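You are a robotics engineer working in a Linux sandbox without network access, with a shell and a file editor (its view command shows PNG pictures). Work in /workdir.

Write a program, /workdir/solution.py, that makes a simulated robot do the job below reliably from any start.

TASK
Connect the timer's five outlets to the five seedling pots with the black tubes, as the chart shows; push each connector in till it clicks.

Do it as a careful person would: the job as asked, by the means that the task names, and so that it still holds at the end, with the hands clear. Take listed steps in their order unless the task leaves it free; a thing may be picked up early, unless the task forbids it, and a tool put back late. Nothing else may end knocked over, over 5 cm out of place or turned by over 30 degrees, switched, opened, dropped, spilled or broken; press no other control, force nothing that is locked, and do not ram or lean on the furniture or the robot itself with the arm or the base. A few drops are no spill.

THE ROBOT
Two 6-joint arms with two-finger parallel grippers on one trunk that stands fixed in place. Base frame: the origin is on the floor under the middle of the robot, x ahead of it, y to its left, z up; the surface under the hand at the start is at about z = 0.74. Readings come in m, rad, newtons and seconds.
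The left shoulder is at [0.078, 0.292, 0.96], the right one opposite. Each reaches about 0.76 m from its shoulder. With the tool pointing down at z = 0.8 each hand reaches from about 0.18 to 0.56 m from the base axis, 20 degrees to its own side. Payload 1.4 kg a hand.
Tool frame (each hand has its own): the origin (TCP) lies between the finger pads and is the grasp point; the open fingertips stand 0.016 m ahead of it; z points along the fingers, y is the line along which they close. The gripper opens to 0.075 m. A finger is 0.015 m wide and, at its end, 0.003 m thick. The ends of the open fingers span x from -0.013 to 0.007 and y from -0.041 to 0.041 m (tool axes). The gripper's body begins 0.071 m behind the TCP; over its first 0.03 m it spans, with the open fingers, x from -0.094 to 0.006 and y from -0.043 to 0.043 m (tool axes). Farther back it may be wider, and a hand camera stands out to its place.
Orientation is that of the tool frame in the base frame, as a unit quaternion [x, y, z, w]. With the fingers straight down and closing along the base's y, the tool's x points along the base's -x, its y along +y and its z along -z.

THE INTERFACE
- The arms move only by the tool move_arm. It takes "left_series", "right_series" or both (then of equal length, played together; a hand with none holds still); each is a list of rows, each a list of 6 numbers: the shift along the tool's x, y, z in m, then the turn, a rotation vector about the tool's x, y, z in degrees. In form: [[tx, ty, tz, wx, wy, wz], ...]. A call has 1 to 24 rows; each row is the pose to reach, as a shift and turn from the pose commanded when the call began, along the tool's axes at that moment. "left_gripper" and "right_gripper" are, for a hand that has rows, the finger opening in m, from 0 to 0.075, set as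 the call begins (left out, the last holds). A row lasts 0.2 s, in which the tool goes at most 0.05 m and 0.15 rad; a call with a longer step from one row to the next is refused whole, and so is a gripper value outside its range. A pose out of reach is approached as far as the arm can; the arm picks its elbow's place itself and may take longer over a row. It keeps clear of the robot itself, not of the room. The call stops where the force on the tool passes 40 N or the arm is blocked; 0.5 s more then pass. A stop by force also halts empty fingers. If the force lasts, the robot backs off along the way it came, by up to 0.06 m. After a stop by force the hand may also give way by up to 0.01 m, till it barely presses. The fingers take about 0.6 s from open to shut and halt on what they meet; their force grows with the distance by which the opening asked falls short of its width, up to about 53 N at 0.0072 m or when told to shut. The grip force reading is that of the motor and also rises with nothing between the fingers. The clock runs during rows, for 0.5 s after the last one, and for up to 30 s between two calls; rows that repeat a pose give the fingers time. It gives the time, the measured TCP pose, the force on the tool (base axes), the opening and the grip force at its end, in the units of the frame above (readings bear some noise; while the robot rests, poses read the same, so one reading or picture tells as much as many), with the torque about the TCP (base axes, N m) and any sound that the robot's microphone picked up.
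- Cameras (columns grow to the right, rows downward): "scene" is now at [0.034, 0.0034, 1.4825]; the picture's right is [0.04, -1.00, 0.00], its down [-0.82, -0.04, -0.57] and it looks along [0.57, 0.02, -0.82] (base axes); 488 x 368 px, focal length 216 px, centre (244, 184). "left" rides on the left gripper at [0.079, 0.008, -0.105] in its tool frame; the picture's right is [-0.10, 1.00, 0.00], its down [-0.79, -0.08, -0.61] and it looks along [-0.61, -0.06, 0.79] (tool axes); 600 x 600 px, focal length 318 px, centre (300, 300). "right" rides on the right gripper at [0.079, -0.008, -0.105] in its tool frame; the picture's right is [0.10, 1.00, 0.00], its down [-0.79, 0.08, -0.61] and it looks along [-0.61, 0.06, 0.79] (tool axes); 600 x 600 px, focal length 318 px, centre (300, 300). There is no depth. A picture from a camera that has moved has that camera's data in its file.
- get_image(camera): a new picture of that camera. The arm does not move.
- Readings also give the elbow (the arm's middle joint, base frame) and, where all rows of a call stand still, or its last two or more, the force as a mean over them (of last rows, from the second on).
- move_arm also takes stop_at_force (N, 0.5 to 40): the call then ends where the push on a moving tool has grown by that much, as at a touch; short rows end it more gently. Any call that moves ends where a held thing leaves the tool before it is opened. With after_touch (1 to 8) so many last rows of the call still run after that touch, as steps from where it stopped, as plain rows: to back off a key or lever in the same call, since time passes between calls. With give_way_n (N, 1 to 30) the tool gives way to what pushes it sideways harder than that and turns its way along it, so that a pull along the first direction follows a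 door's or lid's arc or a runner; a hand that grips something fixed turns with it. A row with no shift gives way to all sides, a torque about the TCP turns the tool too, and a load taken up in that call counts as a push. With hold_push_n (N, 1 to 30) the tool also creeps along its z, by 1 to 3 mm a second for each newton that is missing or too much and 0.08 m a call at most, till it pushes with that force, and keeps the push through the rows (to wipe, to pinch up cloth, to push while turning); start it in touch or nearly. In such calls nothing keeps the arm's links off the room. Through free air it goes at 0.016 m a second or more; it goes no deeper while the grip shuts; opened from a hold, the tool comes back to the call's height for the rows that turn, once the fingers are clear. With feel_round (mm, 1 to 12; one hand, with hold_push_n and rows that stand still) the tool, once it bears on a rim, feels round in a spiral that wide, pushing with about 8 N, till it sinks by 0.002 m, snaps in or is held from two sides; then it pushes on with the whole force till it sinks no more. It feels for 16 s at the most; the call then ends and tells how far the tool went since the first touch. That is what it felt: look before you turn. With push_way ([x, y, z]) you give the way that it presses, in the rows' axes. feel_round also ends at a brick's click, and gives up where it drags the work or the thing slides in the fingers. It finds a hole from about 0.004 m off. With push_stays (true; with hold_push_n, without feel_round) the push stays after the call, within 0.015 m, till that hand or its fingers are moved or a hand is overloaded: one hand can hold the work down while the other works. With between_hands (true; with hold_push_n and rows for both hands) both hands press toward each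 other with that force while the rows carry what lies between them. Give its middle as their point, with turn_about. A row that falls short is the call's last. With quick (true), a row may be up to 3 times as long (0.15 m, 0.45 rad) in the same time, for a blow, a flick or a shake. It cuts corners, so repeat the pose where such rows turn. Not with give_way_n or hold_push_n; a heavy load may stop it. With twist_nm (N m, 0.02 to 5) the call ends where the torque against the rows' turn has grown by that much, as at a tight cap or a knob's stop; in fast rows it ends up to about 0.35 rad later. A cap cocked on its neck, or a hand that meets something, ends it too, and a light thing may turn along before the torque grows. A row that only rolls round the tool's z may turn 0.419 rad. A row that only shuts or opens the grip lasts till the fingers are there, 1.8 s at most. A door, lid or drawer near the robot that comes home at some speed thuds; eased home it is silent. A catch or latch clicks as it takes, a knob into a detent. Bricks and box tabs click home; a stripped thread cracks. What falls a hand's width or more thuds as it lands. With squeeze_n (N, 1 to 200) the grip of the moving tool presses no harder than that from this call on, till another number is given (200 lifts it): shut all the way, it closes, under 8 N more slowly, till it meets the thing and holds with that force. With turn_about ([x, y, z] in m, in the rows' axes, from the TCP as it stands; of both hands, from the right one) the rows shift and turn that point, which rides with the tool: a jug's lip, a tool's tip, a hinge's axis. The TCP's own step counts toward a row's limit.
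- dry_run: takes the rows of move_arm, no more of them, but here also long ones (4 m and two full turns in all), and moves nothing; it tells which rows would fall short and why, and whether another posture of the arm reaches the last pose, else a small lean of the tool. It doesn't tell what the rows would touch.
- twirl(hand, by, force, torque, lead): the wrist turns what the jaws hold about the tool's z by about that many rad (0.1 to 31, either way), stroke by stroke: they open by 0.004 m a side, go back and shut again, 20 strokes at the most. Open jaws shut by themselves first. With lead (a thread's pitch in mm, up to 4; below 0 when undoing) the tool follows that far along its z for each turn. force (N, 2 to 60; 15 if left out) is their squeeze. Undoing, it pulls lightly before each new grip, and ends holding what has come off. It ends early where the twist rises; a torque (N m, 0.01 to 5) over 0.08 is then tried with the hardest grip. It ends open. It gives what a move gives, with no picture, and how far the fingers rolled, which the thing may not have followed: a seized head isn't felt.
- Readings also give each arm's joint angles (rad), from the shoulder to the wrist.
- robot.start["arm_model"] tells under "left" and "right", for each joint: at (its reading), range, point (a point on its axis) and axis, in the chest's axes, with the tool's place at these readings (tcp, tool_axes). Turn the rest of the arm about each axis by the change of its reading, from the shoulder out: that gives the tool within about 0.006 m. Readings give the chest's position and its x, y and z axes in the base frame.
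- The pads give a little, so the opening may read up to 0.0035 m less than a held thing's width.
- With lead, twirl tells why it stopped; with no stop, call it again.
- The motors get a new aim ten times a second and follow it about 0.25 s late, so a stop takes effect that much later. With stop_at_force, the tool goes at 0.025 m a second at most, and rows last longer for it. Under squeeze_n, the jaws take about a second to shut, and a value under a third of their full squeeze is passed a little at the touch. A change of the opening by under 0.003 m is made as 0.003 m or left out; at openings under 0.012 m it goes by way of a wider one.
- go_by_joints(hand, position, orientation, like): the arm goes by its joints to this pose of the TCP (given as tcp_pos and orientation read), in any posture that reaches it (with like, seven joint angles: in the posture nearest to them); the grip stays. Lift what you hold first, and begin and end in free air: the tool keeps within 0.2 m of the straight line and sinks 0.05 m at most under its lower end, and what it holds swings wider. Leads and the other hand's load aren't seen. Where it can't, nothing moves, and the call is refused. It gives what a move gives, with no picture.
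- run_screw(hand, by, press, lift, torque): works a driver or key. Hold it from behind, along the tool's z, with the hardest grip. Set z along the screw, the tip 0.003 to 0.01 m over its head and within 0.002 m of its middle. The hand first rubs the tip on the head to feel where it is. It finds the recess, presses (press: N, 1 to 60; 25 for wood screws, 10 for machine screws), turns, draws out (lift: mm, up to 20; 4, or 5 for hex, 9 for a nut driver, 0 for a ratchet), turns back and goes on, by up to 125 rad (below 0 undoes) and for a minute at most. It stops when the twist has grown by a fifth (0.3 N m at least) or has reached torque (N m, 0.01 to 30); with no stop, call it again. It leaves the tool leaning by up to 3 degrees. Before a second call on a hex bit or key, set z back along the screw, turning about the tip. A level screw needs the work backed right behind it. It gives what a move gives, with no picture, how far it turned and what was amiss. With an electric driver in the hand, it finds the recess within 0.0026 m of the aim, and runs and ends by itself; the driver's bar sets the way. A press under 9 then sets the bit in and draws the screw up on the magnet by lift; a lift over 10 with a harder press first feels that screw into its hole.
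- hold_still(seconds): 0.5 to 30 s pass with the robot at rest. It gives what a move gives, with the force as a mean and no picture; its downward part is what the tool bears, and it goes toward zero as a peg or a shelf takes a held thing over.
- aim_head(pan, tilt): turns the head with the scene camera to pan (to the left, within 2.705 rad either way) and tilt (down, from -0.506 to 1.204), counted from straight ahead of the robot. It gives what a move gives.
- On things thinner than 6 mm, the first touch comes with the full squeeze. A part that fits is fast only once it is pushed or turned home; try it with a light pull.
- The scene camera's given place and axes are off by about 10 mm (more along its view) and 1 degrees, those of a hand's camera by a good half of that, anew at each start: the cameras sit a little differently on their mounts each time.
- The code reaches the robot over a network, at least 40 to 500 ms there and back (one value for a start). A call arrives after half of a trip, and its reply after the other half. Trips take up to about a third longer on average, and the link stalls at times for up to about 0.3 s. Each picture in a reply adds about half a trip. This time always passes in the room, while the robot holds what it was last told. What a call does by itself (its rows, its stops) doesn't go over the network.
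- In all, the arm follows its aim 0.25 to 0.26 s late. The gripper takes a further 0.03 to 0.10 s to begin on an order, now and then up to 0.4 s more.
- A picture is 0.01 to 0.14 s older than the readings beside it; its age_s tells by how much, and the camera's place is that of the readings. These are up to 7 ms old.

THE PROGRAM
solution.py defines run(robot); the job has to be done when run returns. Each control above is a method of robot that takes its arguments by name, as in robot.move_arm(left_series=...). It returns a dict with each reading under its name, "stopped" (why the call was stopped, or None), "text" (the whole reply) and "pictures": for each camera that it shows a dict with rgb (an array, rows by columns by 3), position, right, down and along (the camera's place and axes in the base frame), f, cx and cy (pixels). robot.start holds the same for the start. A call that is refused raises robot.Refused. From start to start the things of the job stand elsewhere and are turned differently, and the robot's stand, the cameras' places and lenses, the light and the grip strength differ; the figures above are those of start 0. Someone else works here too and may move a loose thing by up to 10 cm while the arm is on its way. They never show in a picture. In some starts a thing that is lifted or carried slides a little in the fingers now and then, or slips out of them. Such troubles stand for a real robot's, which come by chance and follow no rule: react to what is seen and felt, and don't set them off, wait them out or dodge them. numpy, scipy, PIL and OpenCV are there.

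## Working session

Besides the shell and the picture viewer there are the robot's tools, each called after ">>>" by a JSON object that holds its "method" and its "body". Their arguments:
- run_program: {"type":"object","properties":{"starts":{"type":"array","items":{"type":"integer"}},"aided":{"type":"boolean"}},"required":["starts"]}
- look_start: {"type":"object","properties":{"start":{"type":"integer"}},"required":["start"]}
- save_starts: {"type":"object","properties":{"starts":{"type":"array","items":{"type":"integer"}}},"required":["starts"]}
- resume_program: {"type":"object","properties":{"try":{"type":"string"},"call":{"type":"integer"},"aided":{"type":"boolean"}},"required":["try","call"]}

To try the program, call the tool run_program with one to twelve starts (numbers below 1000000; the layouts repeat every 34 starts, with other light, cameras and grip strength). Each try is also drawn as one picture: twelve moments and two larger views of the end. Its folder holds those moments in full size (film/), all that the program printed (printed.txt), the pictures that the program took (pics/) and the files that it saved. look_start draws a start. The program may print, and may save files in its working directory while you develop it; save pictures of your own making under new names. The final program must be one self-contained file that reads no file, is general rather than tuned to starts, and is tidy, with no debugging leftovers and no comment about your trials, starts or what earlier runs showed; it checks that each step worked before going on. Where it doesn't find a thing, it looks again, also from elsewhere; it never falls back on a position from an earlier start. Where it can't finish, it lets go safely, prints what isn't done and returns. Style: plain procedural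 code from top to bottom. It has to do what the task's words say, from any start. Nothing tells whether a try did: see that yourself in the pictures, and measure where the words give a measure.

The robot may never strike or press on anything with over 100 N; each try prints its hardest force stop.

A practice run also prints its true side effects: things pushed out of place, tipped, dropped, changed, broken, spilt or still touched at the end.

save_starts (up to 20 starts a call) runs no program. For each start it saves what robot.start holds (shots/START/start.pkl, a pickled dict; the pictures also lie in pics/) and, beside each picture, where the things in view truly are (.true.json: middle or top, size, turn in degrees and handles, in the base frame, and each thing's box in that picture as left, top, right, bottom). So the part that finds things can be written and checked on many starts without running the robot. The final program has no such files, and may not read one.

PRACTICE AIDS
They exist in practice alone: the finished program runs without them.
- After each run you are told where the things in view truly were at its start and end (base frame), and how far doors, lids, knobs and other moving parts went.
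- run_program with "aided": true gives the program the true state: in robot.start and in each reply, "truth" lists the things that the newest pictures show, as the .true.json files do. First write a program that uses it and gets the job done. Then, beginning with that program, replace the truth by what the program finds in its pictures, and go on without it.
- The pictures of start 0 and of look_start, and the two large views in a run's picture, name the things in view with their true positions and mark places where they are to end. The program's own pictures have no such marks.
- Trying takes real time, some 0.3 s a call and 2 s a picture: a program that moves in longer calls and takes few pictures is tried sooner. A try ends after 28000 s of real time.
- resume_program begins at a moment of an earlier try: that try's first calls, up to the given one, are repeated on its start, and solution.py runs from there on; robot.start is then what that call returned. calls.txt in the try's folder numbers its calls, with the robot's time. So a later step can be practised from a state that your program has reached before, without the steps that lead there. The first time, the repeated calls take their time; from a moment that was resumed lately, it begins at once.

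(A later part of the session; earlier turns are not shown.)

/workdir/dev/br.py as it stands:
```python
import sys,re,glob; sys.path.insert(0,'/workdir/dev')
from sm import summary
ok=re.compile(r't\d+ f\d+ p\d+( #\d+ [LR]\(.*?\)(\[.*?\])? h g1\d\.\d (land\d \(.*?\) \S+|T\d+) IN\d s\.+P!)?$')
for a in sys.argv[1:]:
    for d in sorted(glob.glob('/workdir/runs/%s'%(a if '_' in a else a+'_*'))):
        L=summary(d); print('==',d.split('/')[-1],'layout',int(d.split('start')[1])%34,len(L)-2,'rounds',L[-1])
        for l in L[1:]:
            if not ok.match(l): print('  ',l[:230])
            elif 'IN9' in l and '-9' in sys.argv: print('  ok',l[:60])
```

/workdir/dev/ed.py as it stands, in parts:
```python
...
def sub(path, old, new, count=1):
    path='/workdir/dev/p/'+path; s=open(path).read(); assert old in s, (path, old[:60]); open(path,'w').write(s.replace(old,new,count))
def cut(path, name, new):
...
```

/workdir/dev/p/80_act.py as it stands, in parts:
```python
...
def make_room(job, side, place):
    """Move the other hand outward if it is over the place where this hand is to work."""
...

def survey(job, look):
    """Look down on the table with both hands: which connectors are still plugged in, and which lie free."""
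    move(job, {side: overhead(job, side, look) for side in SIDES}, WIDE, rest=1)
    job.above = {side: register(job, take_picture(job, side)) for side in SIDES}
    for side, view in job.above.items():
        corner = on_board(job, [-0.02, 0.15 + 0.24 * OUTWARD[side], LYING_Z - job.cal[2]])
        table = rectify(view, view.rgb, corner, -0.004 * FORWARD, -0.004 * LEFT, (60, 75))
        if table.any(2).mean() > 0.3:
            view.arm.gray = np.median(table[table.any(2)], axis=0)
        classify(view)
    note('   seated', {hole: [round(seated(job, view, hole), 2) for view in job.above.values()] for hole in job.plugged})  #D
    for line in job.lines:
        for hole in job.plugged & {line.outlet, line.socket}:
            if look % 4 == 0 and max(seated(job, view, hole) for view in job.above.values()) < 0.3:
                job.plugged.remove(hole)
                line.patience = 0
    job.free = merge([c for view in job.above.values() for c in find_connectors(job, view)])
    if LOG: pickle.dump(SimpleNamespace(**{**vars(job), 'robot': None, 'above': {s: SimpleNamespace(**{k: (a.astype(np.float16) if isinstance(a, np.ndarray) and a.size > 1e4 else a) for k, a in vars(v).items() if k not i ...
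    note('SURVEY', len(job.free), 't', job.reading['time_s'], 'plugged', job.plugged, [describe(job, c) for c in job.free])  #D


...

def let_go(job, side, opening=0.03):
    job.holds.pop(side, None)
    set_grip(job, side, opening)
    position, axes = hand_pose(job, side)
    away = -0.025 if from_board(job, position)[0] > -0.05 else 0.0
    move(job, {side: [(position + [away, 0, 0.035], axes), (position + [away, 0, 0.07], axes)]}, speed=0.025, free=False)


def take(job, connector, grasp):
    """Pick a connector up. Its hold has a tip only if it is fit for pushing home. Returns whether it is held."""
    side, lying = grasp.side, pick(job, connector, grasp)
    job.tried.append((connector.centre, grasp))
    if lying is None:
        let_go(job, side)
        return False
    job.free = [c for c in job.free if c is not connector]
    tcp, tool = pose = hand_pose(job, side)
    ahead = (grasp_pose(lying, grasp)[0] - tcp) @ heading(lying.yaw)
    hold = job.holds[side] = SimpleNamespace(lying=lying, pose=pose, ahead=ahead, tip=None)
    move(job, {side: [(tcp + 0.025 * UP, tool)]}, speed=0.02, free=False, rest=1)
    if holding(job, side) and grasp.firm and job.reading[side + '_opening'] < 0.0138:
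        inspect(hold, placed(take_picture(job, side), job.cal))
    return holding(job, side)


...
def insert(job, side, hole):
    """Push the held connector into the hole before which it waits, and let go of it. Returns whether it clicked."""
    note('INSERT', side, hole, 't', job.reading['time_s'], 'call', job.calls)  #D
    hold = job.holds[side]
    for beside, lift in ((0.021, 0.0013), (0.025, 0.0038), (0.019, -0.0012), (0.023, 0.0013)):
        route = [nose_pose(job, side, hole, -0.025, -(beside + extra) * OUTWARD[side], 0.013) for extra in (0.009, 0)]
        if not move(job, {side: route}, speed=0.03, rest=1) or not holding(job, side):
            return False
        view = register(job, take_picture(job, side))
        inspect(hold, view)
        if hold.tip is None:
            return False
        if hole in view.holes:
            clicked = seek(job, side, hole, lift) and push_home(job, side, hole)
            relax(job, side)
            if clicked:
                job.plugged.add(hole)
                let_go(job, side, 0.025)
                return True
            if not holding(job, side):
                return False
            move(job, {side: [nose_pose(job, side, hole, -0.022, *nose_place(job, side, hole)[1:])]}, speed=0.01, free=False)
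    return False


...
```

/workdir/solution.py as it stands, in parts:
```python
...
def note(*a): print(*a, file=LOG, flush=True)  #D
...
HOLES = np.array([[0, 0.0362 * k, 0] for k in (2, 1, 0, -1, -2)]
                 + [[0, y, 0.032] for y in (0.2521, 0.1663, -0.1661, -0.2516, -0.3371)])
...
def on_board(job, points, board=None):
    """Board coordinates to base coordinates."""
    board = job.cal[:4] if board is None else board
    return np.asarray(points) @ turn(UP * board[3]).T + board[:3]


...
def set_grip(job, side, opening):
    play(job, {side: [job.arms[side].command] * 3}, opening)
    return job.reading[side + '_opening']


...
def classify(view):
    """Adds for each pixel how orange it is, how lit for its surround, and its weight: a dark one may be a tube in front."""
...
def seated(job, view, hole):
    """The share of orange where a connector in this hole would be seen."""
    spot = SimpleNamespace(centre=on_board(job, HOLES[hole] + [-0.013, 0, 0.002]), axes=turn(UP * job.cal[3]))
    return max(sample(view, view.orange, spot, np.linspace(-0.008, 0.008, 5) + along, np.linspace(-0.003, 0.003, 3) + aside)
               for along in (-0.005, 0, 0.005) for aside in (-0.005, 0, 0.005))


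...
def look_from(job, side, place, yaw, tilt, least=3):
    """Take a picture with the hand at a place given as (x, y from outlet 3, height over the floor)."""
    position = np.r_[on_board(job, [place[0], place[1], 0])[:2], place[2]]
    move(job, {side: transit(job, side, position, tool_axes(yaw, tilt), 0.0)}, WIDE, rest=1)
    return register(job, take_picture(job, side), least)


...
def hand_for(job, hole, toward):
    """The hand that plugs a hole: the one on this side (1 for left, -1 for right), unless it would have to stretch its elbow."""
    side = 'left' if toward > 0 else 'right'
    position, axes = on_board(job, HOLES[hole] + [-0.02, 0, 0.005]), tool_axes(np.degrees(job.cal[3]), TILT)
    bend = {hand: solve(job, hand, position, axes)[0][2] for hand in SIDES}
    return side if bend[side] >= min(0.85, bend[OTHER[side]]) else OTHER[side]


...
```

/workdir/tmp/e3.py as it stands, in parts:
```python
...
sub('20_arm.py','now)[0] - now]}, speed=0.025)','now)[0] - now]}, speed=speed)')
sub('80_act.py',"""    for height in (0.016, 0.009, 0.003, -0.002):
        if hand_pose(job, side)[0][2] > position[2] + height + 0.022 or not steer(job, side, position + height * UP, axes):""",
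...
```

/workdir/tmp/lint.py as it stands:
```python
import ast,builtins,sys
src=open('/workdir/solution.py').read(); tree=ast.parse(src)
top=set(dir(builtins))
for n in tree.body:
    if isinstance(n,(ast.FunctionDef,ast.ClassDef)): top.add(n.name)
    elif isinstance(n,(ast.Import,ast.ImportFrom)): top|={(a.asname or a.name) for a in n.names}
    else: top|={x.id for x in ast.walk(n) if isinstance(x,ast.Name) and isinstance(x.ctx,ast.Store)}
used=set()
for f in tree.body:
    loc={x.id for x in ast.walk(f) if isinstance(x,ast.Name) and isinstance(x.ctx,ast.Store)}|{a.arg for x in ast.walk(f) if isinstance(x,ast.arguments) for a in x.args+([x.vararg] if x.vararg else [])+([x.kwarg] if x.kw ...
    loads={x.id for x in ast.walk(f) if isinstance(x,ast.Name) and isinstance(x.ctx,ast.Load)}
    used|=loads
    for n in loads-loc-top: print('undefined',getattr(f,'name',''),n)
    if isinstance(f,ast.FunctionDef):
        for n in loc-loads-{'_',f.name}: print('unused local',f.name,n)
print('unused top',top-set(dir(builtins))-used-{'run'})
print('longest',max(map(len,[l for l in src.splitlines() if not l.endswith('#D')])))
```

View /workdir/tmp/a.png

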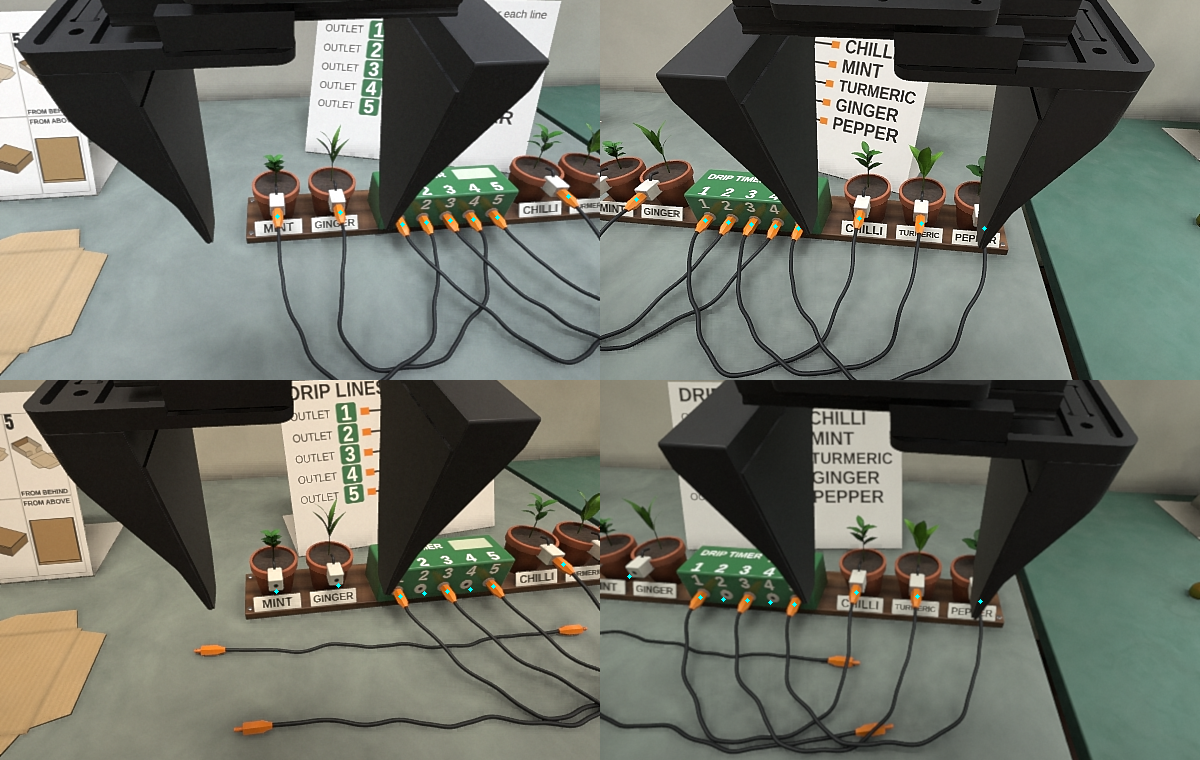

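```bash
cd /workdir; python3 dev/sm.py 032 | grep -v "^t[0-9]* f[0-9]* p[0-9]*!*$" | grep -B1 "IN9" | grep -o "land4 ([^)]*) [-0-9.]*\|[LR]([^)]*)[^h]* h g[0-9.]* T" | tr '\n' ' ' | sed 's/land4/\nland4/g' | head -12; echo; python3 - <<'E'
import re,glob,numpy as np
# lowest seated score per hole over all surveys
for d in sorted(glob.glob('/workdir/runs/0[23]*')):
    if int(d.split('/')[-1][:3])<23: continue
    try: L=[l for l in open(d+'/log.txt') if l.startswith('   seated')]
    except: continue
    low={}
    for l in L:
        for h,v in eval(l[10:].replace('np.float32','').replace('np.int64','').replace('np.float64','')).items(): low[h]=min(low.get(h,1),max(v))
    low={h:v for h,v in low.items() if v<0.9}
    if low: print(d[-11:],low)
E
grep -n "hover\|PICK\|down\|call 4" runs/032_start51/log.txt | sed -n '/call 411/,+8p' | cut -c1-200
```

```text
land4 (-110 -372) -372.4 R(-97 -334 y-26 c0.06) h g12.3 T 
land4 (-155 -372) -372.4 R(-117 -415 y-60 c0.09) h g12.5 T 
land4 (-125 -372) -372.4 R(-112 -333 y-27 c0.04)[-15 36 0] h g12.4 T 
land4 (-155 -372) -372.4 R(-138 -349 y-35 c0.03) h g12.3 T 
land4 (-155 -372) -372.4 R(-141 -352 y-40 c0.02) h g12.4 T 
land4 (-155 -372) -372.4 R(-133 -373 y-34 c0.03)[-15 36 0] h g12.6 T 
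land4 (-110 -372) -372.4 R(-103 -395 y-36 c0.04) h g12.3 T 
land4 (-155 -372) -372.4 R(-155 -378 y-24 c0.06) h g12.6 T 
land4 (-110 -372) -372.4 R(-109 -354 y-1 c0.05) h g12.6 T 
land4 (-125 -372) -372.4 R(-160 -364 y-12 c0.08)[-15 36 0] h g12.3 T 
land4 (-110 -372) -372.4 R(-162 -327 y-10 c0.17) h g11.1 T 

023_start12 {7: 0.59, 5: 0.0}
023_start31 {3: 0.0, 6: 0.12, 1: 0.0, 0: 0.0, 7: 0.21}
024_start19 {5: 0.0, 8: 0.0}
025_start19 {5: 0.48, 8: 0.0}
025_start22 {9: 0.81}
/025_start7 {6: 0.52, 7: 0.17}
027_start19 {5: 0.67, 8: 0.07}
/027_start4 {7: 0.02, 9: 0.85}
/031_start6 {5: 0.17, 8: 0.0}
/031_start8 {9: 0.44}
/031_start9 {9: 0.48}
032_start40 {9: 0.63}
032_start48 {9: 0.52}
032_start51 {6: 0.85, 7: 0.35, 9: 0.13}
032_start52 {9: 0.0}
032_start54 {9: 0.79}
466:   holes right call 411 [4] of 10 dots
471:PICK (-59 87 -0 y73 c0.15) right 40 12.0 0 call 411
472:   moved left call 412 t 815.5 err [ 1.9  0.7 -0.4] surprise [-6.  2. -1. -6. -7. -6.] [-1 -1  1 -1 -1 -1]
473:   moved right call 413 t 820.8 err [-17.  -22.3   6.9] surprise [ -5. -38.  77. -38.  -4.   8.] [-1  1 -1  1 -1 -1]
474:   ASTRAY right [ -5. -38.  77. -38.  -4.   8.] call 413
475:   holes right call 415 [] of 4 dots
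476:   hover ('(-71 94 -0 y41 c0.42)', array([-12.2,   7. ,   0. ]), np.float64(0.84)) call 415
477:   moved left call 418 t 831.0 err [1.1 1.  1.5] surprise [-6. -2. -5.  1. -2. -6.] [ 1 -1  1 -1  1  1]
478:   moved right call 418 t 831.0 err [ 3.6 -0.6  0.1] surprise [ -0.  24. -20.   9.   2. -13.] [-1 -1  1  1  1  1]
```

```bash
cd /workdir; python3 dev/vw.py 032_start52 s598 s821 032_start51 s411 032_start48 s302 s340 s355
```

```text
(no output)
```

View /workdir/tmp/a.png

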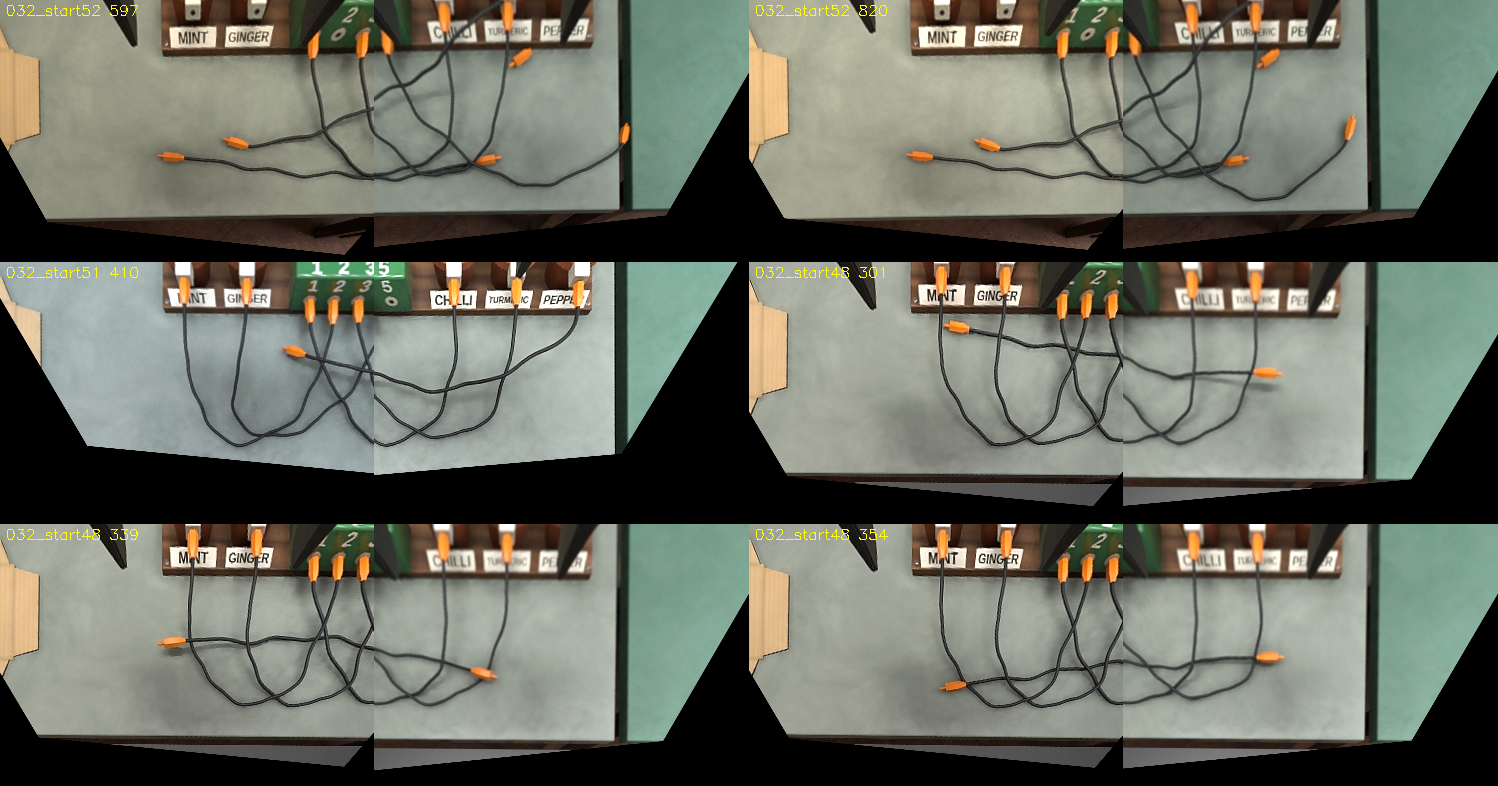

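```bash
cd /workdir; cat > tmp/e4.py <<'E'
import sys; sys.path.insert(0,'/workdir/dev')
from ed import *
sub('80_act.py',"""def survey(job, look):""",'''def still_plugged(job, hole):
    """Whether a connector is seen in a hole. A finger may have hidden it from above, so a hand goes and looks closely."""
    if max(seated(job, view, hole) for view in job.above.values()) > 0.3:
        return True
    side = hand_for(job, hole, HOLES[hole, 1])
    make_room(job, side, on_board(job, HOLES[hole]))
    view = classify(look_from(job, side, (-0.1, HOLES[hole, 1], 0.89), 0, 30, 1))
    note('   CLOSE', hole, round(float(seated(job, view, hole)), 2))  #D
    return seated(job, view, hole) > 0.3


def survey(job, look):''')
sub('80_act.py',"if look % 4 == 0 and max(seated(job, view, hole) for view in job.above.values()) < 0.3:","if look == 0 and not still_plugged(job, hole):")
sub('80_act.py',"""def let_go(job, side, opening=0.03):
    job.holds.pop(side, None)
    set_grip(job, side, opening)
""","""def let_go(job, side):
    job.holds.pop(side, None)
    set_grip(job, side, min(job.reading[side + '_opening'] + 0.013, 0.026))
""")
sub('80_act.py',"let_go(job, side, 0.025)","let_go(job, side)",2)
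E
python3 tmp/e4.py; python3 dev/build.py; python3 tmp/lint.py; grep -n "let_go" solution.py
```

```text
1377 lines
unused local run None
unused top set()
longest 143
1010:def let_go(job, side):
1023:        let_go(job, side)
1047:    let_go(job, side)
1231:                let_go(job, side)
1266:    let_go(job, side)
```

>>> {"method": "run_program", "body": {"starts": [51,52,55,58,59,60], "aided": true}}

```text
start 51: the program ran to its end; ended at 647 s after 335 calls; force stops 0; side effects: none; picture: runs/033_start51/film.png
truly, at the start (base frame, m): drip tube middle [0.326, 0.049, 0.743]; tube connector middle [0.354, 0.302, 0.746], turned -6.0 degrees; tube connector middle [0.299, -0.203, 0.746], turned 174.0 degrees; drip tube middle [0.378, -0.119, 0.743]; tube connector middle [0.367, 0.134, 0.746], turned -1.0 degrees; tube connector middle [0.408, -0.371, 0.746], turned -172.0 degrees; drip tube middle [0.492, -0.118, 0.743]; tube connector middle [0.486, 0.136, 0.746], turned 5.0 degrees; tube connector middle [0.478, -0.371, 0.746], turned 175.0 degrees; drip tube middle [0.428, 0.011, 0.744]; tube connector middle [0.436, 0.26, 0.747], turned 167.0 degrees; tube connector middle [0.496, -0.229, 0.746], turned 25.0 degrees; drip tube middle [0.47, -0.06, 0.743]; tube connector middle [0.479, 0.194, 0.746], turned -3.0 degrees; brown sampler box lid flap middle [0.445, 0.513, 0.741], turned to 0.0 degrees (shut 90.0, open 0.0); brown sampler box right lid wing middle [0.349, 0.611, 0.741], turned to 0.0 degrees (shut 90.0, open 0.0)
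truly, at the end (base frame, m): drip tube middle [0.368, 0.145, 0.766]; tube connector middle [0.49, 0.026, 0.775], turned -90.0 degrees; tube connector middle [0.492, 0.24, 0.807], turned -92.0 degrees; drip tube middle [0.373, -0.075, 0.765]; tube connector middle [0.492, -0.175, 0.808], turned -89.0 degrees; tube connector middle [0.49, 0.061, 0.776], turned -89.0 degrees; drip tube middle [0.373, -0.223, 0.771]; tube connector middle [0.492, -0.345, 0.808], turned -90.0 degrees; tube connector middle [0.49, -0.083, 0.776], turned -88.0 degrees; drip tube middle [0.374, 0.082, 0.765]; tube connector middle [0.49, -0.046, 0.775], turned 90.0 degrees; tube connector middle [0.492, 0.155, 0.808], turned 89.0 degrees; drip tube middle [0.373, -0.148, 0.767]; tube connector middle [0.492, -0.26, 0.808], turned -89.0 degrees; tube connector middle [0.49, -0.011, 0.776], turned -88.0 degrees; brown sampler box right lid wing middle [0.349, 0.611, 0.741], turned to 0.0 degrees (shut 90.0, open 0.0)
truly, parts that move: brown sampler box lid flap turns from 90 (shut) to 0 (open) degrees: 0 at the start, 0 to 0 on the way, -0 at the end; brown sampler box right lid wing turns from 90 (shut) to 0 (open) degrees: 0 at the start, 0 to 0 on the way, 0 at the end; brown sampler box lid turns from 90 (shut) to 0 (open) degrees: 0 at the start, 0 to 0 on the way, 0 at the end; brown sampler box right back ear turns from 90 (shut) to 0 (open) degrees: 0 at the start, 0 to 0 on the way, 0 at the end; brown sampler box back wall turns from 90 (shut) to 0 (open) degrees: -0 at the start, -0 to -0 on the way, -0 at the end; brown sampler box left lid wing turns from 90 (shut) to 0 (open) degrees: 0 at the start, 0 to 0 on the way, 0 at the end
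All five outlets are connected as the chart shows.
plugged 10 time 643.1

start 52: the program ran to its end; ended at 704 s after 343 calls; force stops 0; side effects: none; picture: runs/033_start52/film.png
truly, at the start (base frame, m): drip tube middle [0.333, 0.062, 0.743]; tube connector middle [0.344, 0.316, 0.746], turned -3.0 degrees; tube connector middle [0.321, -0.192, 0.746], turned 177.0 degrees; drip tube middle [0.388, 0.175, 0.743]; tube connector middle [0.39, 0.429, 0.746], turned 0.0 degrees; tube connector middle [0.387, -0.079, 0.746], turned 180.0 degrees; drip tube middle [0.425, 0.039, 0.743]; tube connector middle [0.408, 0.292, 0.746], turned 4.0 degrees; tube connector middle [0.442, -0.214, 0.746], turned -176.0 degrees; drip tube middle [0.499, 0.225, 0.744]; tube connector middle [0.501, 0.476, 0.746], turned 10.0 degrees; tube connector middle [0.471, -0.026, 0.746], turned 177.0 degrees; drip tube middle [0.494, 0.102, 0.743]; tube connector middle [0.472, 0.355, 0.746], turned 4.0 degrees; tube connector middle [0.504, -0.152, 0.746], turned -177.0 degrees
truly, at the end (base frame, m): drip tube middle [0.424, 0.079, 0.763]; tube connector middle [0.54, 0.212, 0.776], turned -89.0 degrees; tube connector middle [0.542, -0.025, 0.808], turned -90.0 degrees; drip tube middle [0.417, 0.293, 0.77]; tube connector middle [0.541, 0.176, 0.776], turned -91.0 degrees; tube connector middle [0.542, 0.39, 0.808], turned -90.0 degrees; drip tube middle [0.418, 0.22, 0.766]; tube connector middle [0.541, 0.104, 0.776], turned -91.0 degrees; tube connector middle [0.542, 0.305, 0.808], turned -91.0 degrees; drip tube middle [0.424, -0.075, 0.771]; tube connector middle [0.54, 0.067, 0.776], turned -88.0 degrees; tube connector middle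 [0.542, -0.195, 0.808], turned -90.0 degrees; drip tube middle [0.422, 0.006, 0.765]; tube connector middle [0.54, 0.14, 0.775], turned -90.0 degrees; tube connector middle [0.542, -0.11, 0.808], turned -90.0 degrees; brown sampler box lid flap middle [0.495, 0.664, 0.741], turned to -0.0 degrees (shut 90.0, open 0.0)
truly, parts that move: brown sampler box lid flap turns from 90 (shut) to 0 (open) degrees: 0 at the start, 0 to 0 on the way, -0 at the end; brown sampler box right lid wing turns from 90 (shut) to 0 (open) degrees: 0 at the start, 0 to 0 on the way, 0 at the end; brown sampler box lid turns from 90 (shut) to 0 (open) degrees: 0 at the start, 0 to 0 on the way, -0 at the end
All five outlets are connected as the chart shows.
plugged 10 time 699.8

start 55: the program ran to its end; ended at 612 s after 340 calls; force stops 0; side effects: none; picture: runs/033_start55/film.png
truly, at the start (base frame, m): drip tube middle [0.254, -0.081, 0.743]; tube connector middle [0.254, 0.173, 0.746], turned 0.0 degrees; tube connector middle [0.253, -0.335, 0.746], turned 178.0 degrees; drip tube middle [0.304, -0.05, 0.745]; tube connector middle [0.323, 0.202, 0.746], turned -12.0 degrees; tube connector middle [0.302, -0.303, 0.747], turned 174.0 degrees; drip tube middle [0.307, -0.182, 0.746]; tube connector middle [0.337, 0.07, 0.746], turned 180.0 degrees; tube connector middle [0.258, -0.432, 0.747], turned -7.0 degrees; drip tube middle [0.329, -0.116, 0.743]; tube connector middle [0.354, 0.137, 0.746], turned -4.0 degrees; tube connector middle [0.302, -0.368, 0.746], turned 173.0 degrees; drip tube middle [0.386, -0.035, 0.743]; tube connector middle [0.355, 0.218, 0.746], turned 7.0 degrees; tube connector middle [0.418, -0.287, 0.746],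 turned -173.0 degrees; brown sampler box lid flap middle [0.395, 0.463, 0.741], turned to 0.0 degrees (shut 90.0, open 0.0)
truly, at the end (base frame, m): drip tube middle [0.322, -0.123, 0.765]; tube connector middle [0.442, -0.225, 0.808], turned -89.0 degrees; tube connector middle [0.44, 0.012, 0.776], turned -89.0 degrees; drip tube middle [0.319, 0.025, 0.765]; tube connector middle [0.44, -0.096, 0.776], turned -90.0 degrees; tube connector middle [0.442, 0.105, 0.808], turned -91.0 degrees; drip tube middle [0.322, -0.196, 0.77]; tube connector middle [0.442, -0.31, 0.808], turned 88.0 degrees; tube connector middle [0.44, -0.061, 0.776], turned 93.0 degrees; drip tube middle [0.323, -0.273, 0.773]; tube connector middle [0.442, -0.395, 0.808], turned -90.0 degrees; tube connector middle [0.44, -0.133, 0.776], turned -88.0 degrees; drip tube middle [0.318, 0.091, 0.77]; tube connector middle [0.44, -0.024, 0.775], turned -90.0 degrees; tube connector middle [0.442, 0.19, 0.808], turned -90.0 degrees; brown sampler box right lid wing middle [0.299, 0.561, 0.741], turned to 0.0 degrees (shut 90.0, open 0.0)
truly, parts that move: brown sampler box lid flap turns from 90 (shut) to 0 (open) degrees: 0 at the start, 0 to 0 on the way, -0 at the end; brown sampler box right lid wing turns from 90 (shut) to 0 (open) degrees: 0 at the start, 0 to 0 on the way, 0 at the end; brown sampler box right back ear turns from 90 (shut) to 0 (open) degrees: 0 at the start, 0 to 0 on the way, 0 at the end; brown sampler box back wall turns from 90 (shut) to 0 (open) degrees: -0 at the start, -0 to -0 on the way, -0 at the end
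All five outlets are connected as the chart shows.
plugged 10 time 608.8

start 58: the program ran to its end; ended at 693 s after 380 calls; force stops 0; side effects: none; picture: runs/033_start58/film.png
truly, at the start (base frame, m): drip tube middle [0.259, 0.016, 0.744]; tube connector middle [0.239, 0.267, 0.746], turned -1.0 degrees; tube connector middle [0.293, -0.235, 0.746], turned -172.0 degrees; drip tube middle [0.313, 0.186, 0.743]; tube connector middle [0.32, 0.439, 0.746], turned -3.0 degrees; tube connector middle [0.298, -0.067, 0.746], turned 175.0 degrees; drip tube middle [0.267, 0.115, 0.744]; tube connector middle [0.349, 0.354, 0.746], turned 156.0 degrees; tube connector middle [0.211, -0.132, 0.747], turned -9.0 degrees; drip tube middle [0.405, 0.23, 0.744]; tube connector middle [0.441, 0.479, 0.746], turned 1.0 degrees; tube connector middle [0.364, -0.019, 0.746], turned 178.0 degrees; drip tube middle [0.395, 0.088, 0.743]; tube connector middle [0.39, 0.341, 0.746], turned 0.0 degrees; tube connector middle [0.392, -0.167, 0.746], turned 179.0 degrees; chart middle [0.663, 0.038, 0.873], turned -93.0 degrees
truly, at the end (base frame, m): drip tube middle [0.379, 0.099, 0.776]; tube connector middle [0.33, 0.209, 0.76], turned 129.0 degrees; drip tube middle [0.26, 0.056, 0.747]; tube connector middle [0.345, -0.129, 0.746], turned -115.0 degrees; tube connector middle [0.371, 0.249, 0.748], turned -51.0 degrees; drip tube middle [0.318, 0.296, 0.771]; tube connector middle [0.442, 0.39, 0.808], turned 90.0 degrees; tube connector middle [0.441, 0.176, 0.775], turned 82.0 degrees; drip tube middle [0.318, 0.214, 0.764]; tube connector middle [0.44, 0.103, 0.776], turned -88.0 degrees; tube connector middle [0.442, 0.305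, 0.808], turned -90.0 degrees; drip tube middle [0.323, 0.075, 0.761]; tube connector middle [0.44, 0.212, 0.775], turned -89.0 degrees; tube connector middle [0.442, -0.025, 0.808], turned -90.0 degrees; brown sampler box lid flap middle [0.395, 0.663, 0.741], turned to 0.0 degrees (shut 90.0, open 0.0); brown sampler box right lid wing middle [0.299, 0.761, 0.742], turned to 0.0 degrees (shut 90.0, open 0.0)
truly, parts that move: brown sampler box lid flap turns from 90 (shut) to 0 (open) degrees: 0 at the start, 0 to 0 on the way, 0 at the end; brown sampler box right lid wing turns from 90 (shut) to 0 (open) degrees: 0 at the start, 0 to 0 on the way, 0 at the end; brown sampler box lid turns from 90 (shut) to 0 (open) degrees: 0 at the start, 0 to 0 on the way, -0 at the end; brown sampler box right back ear turns from 90 (shut) to 0 (open) degrees: 0 at the start, 0 to 0 on the way, 0 at the end; brown sampler box left lid wing turns from 90 (shut) to 0 (open) degrees: 0 at the start, 0 to 0 on the way, 0 at the end; brown sampler box back wall turns from 90 (shut) to 0 (open) degrees: 0 at the start, 0 to 0 on the way, 0 at the end
Not connected: outlet 3, 5 - no further connector could be found and grasped
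plugged 7 time 689.4

start 59: the program ran to its end; ended at 961 s after 474 calls; force stops 0; side effects: none; picture: runs/033_start59/film.png
truly, at the start (base frame, m): drip tube middle [0.228, -0.015, 0.743]; tube connector middle [0.22, 0.239, 0.746], turned 2.0 degrees; tube connector middle [0.237, -0.268, 0.746], turned -178.0 degrees; drip tube middle [0.302, 0.055, 0.743]; tube connector middle [0.319, 0.308, 0.746], turned -4.0 degrees; tube connector middle [0.284, -0.199, 0.746], turned 176.0 degrees; drip tube middle [0.32, -0.066, 0.743]; tube connector middle [0.333, 0.188, 0.746], turned -3.0 degrees; tube connector middle [0.307, -0.32, 0.746], turned 177.0 degrees; drip tube middle [0.389, 0.122, 0.743]; tube connector middle [0.414, 0.374, 0.746], turned -6.0 degrees; tube connector middle [0.364, -0.131, 0.746], turned 174.0 degrees; drip tube middle [0.408, -0.022, 0.743]; tube connector middle [0.425, 0.231, 0.746], turned -4.0 degrees; tube connector middle [0.392, -0.275, 0.746], turned 176.0 degrees
truly, at the end (base frame, m): drip tube middle [0.323, -0.171, 0.77]; tube connector middle [0.442, -0.295, 0.808], turned -91.0 degrees; tube connector middle [0.44, -0.033, 0.776], turned -89.0 degrees; drip tube middle [0.323, -0.023, 0.764]; tube connector middle [0.442, -0.126, 0.807], turned -89.0 degrees; tube connector middle [0.439, 0.112, 0.776], turned -90.0 degrees; drip tube middle [0.318, 0.191, 0.766]; tube connector middle [0.44, 0.075, 0.775], turned -89.0 degrees; tube connector middle [0.442, 0.29, 0.808], turned -90.0 degrees; drip tube middle [0.367, 0.107, 0.766]; tube connector middle [0.44, 0.003, 0.775], turned -87.0 degrees; tube connector middle [0.442, 0.205, 0.809], turned -92.0 degrees; drip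 tube middle [0.322, -0.097, 0.768]; tube connector middle [0.44, 0.04, 0.776], turned -91.0 degrees; tube connector middle [0.442, -0.21, 0.808], turned -88.0 degrees; brown sampler box lid flap middle [0.395, 0.563, 0.741], turned to -0.0 degrees (shut 90.0, open 0.0)
truly, parts that move: brown sampler box lid flap turns from 90 (shut) to 0 (open) degrees: 0 at the start, 0 to 0 on the way, -0 at the end; brown sampler box back wall turns from 90 (shut) to 0 (open) degrees: -0 at the start, -0 to -0 on the way, -0 at the end; brown sampler box right back ear turns from 90 (shut) to 0 (open) degrees: 0 at the start, 0 to 0 on the way, 0 at the end
All five outlets are connected as the chart shows.
plugged 10 time 956.6

start 60: the program ran to its end; ended at 504 s after 273 calls; force stops 0; side effects: drip tube1 a on the floor; drip tube1 b on the floor; picture: runs/033_start60/film.png
truly, at the start (base frame, m): drip tube middle [0.316, -0.036, 0.744]; tube connector middle [0.305, 0.218, 0.746], turned 4.0 degrees; tube connector middle [0.318, -0.289, 0.746], turned -177.0 degrees; drip tube middle [0.325, 0.032, 0.744]; tube connector middle [0.312, 0.285, 0.746], turned 3.0 degrees; tube connector middle [0.339, -0.22, 0.747], turned -172.0 degrees; drip tube middle [0.37, 0.004, 0.743]; tube connector middle [0.375, 0.258, 0.746], turned -1.0 degrees; tube connector middle [0.365, -0.25, 0.746], turned 179.0 degrees; drip tube middle [0.42, 0.052, 0.743]; tube connector middle [0.423, 0.306, 0.746], turned -1.0 degrees; tube connector middle [0.417, -0.202, 0.746], turned 179.0 degrees; drip tube middle [0.465, -0.033, 0.743]; tube connector middle [0.474, 0.221, 0.746], turned -2.0 degrees; tube connector middle [0.456, -0.286, 0.746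], turned 178.0 degrees
truly, at the end (base frame, m): drip tube middle [0.225, 0.323, 0.003]; tube connector middle [0.291, 0.104, 0.006], turned 177.0 degrees; drip tube middle [0.374, -0.024, 0.764]; tube connector middle [0.49, 0.112, 0.776], turned -89.0 degrees; tube connector middle [0.492, -0.125, 0.808], turned -89.0 degrees; drip tube middle [0.371, -0.096, 0.769]; tube connector middle [0.492, -0.21, 0.808], turned -90.0 degrees; tube connector middle [0.49, 0.039, 0.776], turned -88.0 degrees; drip tube middle [0.367, 0.189, 0.772]; tube connector middle [0.49, 0.076, 0.776], turned -91.0 degrees; tube connector middle [0.492, 0.29, 0.808], turned -91.0 degrees; drip tube middle [0.369, 0.121, 0.765]; tube connector middle [0.49, 0.004, 0.776], turned -90.0 degrees; tube connector middle [0.492, 0.205, 0.807], turned -92.0 degrees; brown sampler box lid flap middle [0.445, 0.563, 0.741], turned to -0.0 degrees (shut 90.0, open 0.0); brown sampler box right lid wing middle [0.349, 0.661, 0.741], turned to 0.0 degrees (shut 90.0, open 0.0)
truly, parts that move: brown sampler box lid flap turns from 90 (shut) to 0 (open) degrees: 0 at the start, 0 to 0 on the way, -0 at the end; brown sampler box right lid wing turns from 90 (shut) to 0 (open) degrees: 0 at the start, 0 to 0 on the way, 0 at the end; brown sampler box lid turns from 90 (shut) to 0 (open) degrees: 0 at the start, 0 to 0 on the way, 0 at the end; brown sampler box right back ear turns from 90 (shut) to 0 (open) degrees: 0 at the start, 0 to 0 on the way, 0 at the end; brown sampler box left lid wing turns from 90 (shut) to 0 (open) degrees: 0 at the start, 0 to 0 on the way, 0 at the end; brown sampler box back wall turns from 90 (shut) to 0 (open) degrees: -0 at the start, -0 to -0 on the way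, 0 at the end
Not connected: outlet 5 - no further connector could be found and grasped
plugged 8 time 500.0
```

```bash
cd /workdir && python3 dev/br.py 033 | head -150
```

```text
== 033_start51 layout 17 11 rounds t643 f0 p10
   t391 f4 p6 #205 R(-25 -352 y-91 c0.04)[0 36 28] h g10.9 lay(-123 -365 y-100)
== 033_start52 layout 18 10 rounds t699 f0 p10
   t378 f5 p5 #181 R(-149 -331 y-27 c0.05) h g12.6 T500 IN9 s...P! CLOSE 9 1.0
   t433 f4 p6 #211 L(-147 152 y95 c0.06) h g12.6 land3 (-125 344) 383.8 IN3 s....P! CLOSE 9 1.0
   t504 f3 p7 #243 L(-75 241 y34 c0.07) h g12.6 T497 IN6 s...P! CLOSE 9 1.0
   t559 f2 p8 #273 L(-166 286 y76 c0.05) h g12.6 land1 (-125 416) 456.2 IN1 s....P! CLOSE 9 1.0
   t624 f1 p9 #305 L(-127 421 y69 c0.06) h g12.6 T495 IN5 s..........P! CLOSE 9 1.0
== 033_start55 layout 21 11 rounds t608 f0 p10
   t152 f8 p2 #88 L(-215 226 y72 c0.05)[0 12 0] h g12.4 <97:left the tool> LOST
   t559 f1 p9 #309 R(-85 -402 y-46 c0.05) h g12.4 T493 IN9 s...P! CLOSE 9 1.0
== 033_start58 layout 24 14 rounds t675 f4 p7! | UNPLUG right 8 call 369
   t404 f4 p6 #211 L(-112 209 y53 c0.14) h g12.5 land1 (-125 416) 456.2 IN1 UNFIT(-0.0 -3.2 -5.6 0.69) lay(-72 -91 y-84)
   t556 f2 p8 #291 R(-160 -202 y-83 c0.33)[30 36 0] h g12.1 land4 (-140 -372) -372.4 <302:pop> IN4 UNFIT(-0.3 -2.0 -8.6 0.65) lay(-107 97 y86) CLOSE 2 0.0
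   t610 f4 p7! | UNPLUG right 8 call 317
   t627 f4 p7! | UNPLUG right 8 call 330
   t642 f4 p7! | UNPLUG right 8 call 343
   t659 f4 p7! | UNPLUG right 8 call 356
   t675 f4 p7! | UNPLUG right 8 call 369
== 033_start59 layout 25 15 rounds t956 f0 p10
   t298 f6 p4 #155 R(-62 -315 y-94 c0.03) h g12.4 land0 (-125 -308) -347.6 IN0 s.... lay(-116 182 y88)
   t507 f4 p6 #256 R(-217 -308 y-89 c0.02)[0 12 0] h g12.5 lay(-145 -330 y-82)
   t534 f4 p6 #271 R(-130 -289 y-58 c0.03) h g12.4 land2 (-110 -380) -380.0 IN2 lay(-100 130 y88)
   t593 f3 p6! #301 L(-134 9 y64 c0.96)[-15 36 0] h g11.1 land2 (-125 380) 420.0 False HOIST lay(-118 -110 y-90)
   t714 f3 p7 #355 R(-119 -390 y-69 c0.04) h g12.4 UNFIT(0.3 -0.4 4.6 0.63) lay(-84 -377 y-84)
== 033_start60 layout 26 12 rounds t500 f0 p8!
   t42 f10 p0 #28 L(-193 244 y93 c0.04) h g12.5 land0 (-110 -308) -347.6 <42:thud> IN0 s...P!
   t113 f7 p1! #59 R(-110 -354 y-76 c0.09) h g12.5 T501 IN7 s...P!
   t163 f6 p2! #87 L(-30 180 y88 c0.09)[-15 36 -10] h g12.2 land3 (-125 344) 383.8 IN3 s...P!
   t222 f5 p3! #117 L(-117 315 y54 c0.06) h g12.0 T499 IN6 s...P!
   t272 f4 p4! #145 L(-80 267 y87 c0.10) h g12.5 land1 (-140 416) 456.2 IN1 s...P!
   t330 f3 p5! #174 L(-172 349 y54 c0.04) h g12.5 T498 IN5 s...P!
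   t379 f2 p6! #202 R(-140 -289 y-90 c0.12) h g12.5 land2 (-110 -380) -380.0 IN2 s...P!
   t438 f1 p7! #232 R(-97 -371 y-60 c0.06) h g12.5 T499 IN8 s...P!
   t486 f0 p8!
   t490 f0 p8!
   t494 f0 p8!
   t497 f0 p8!
   t500 f0 p8!
```

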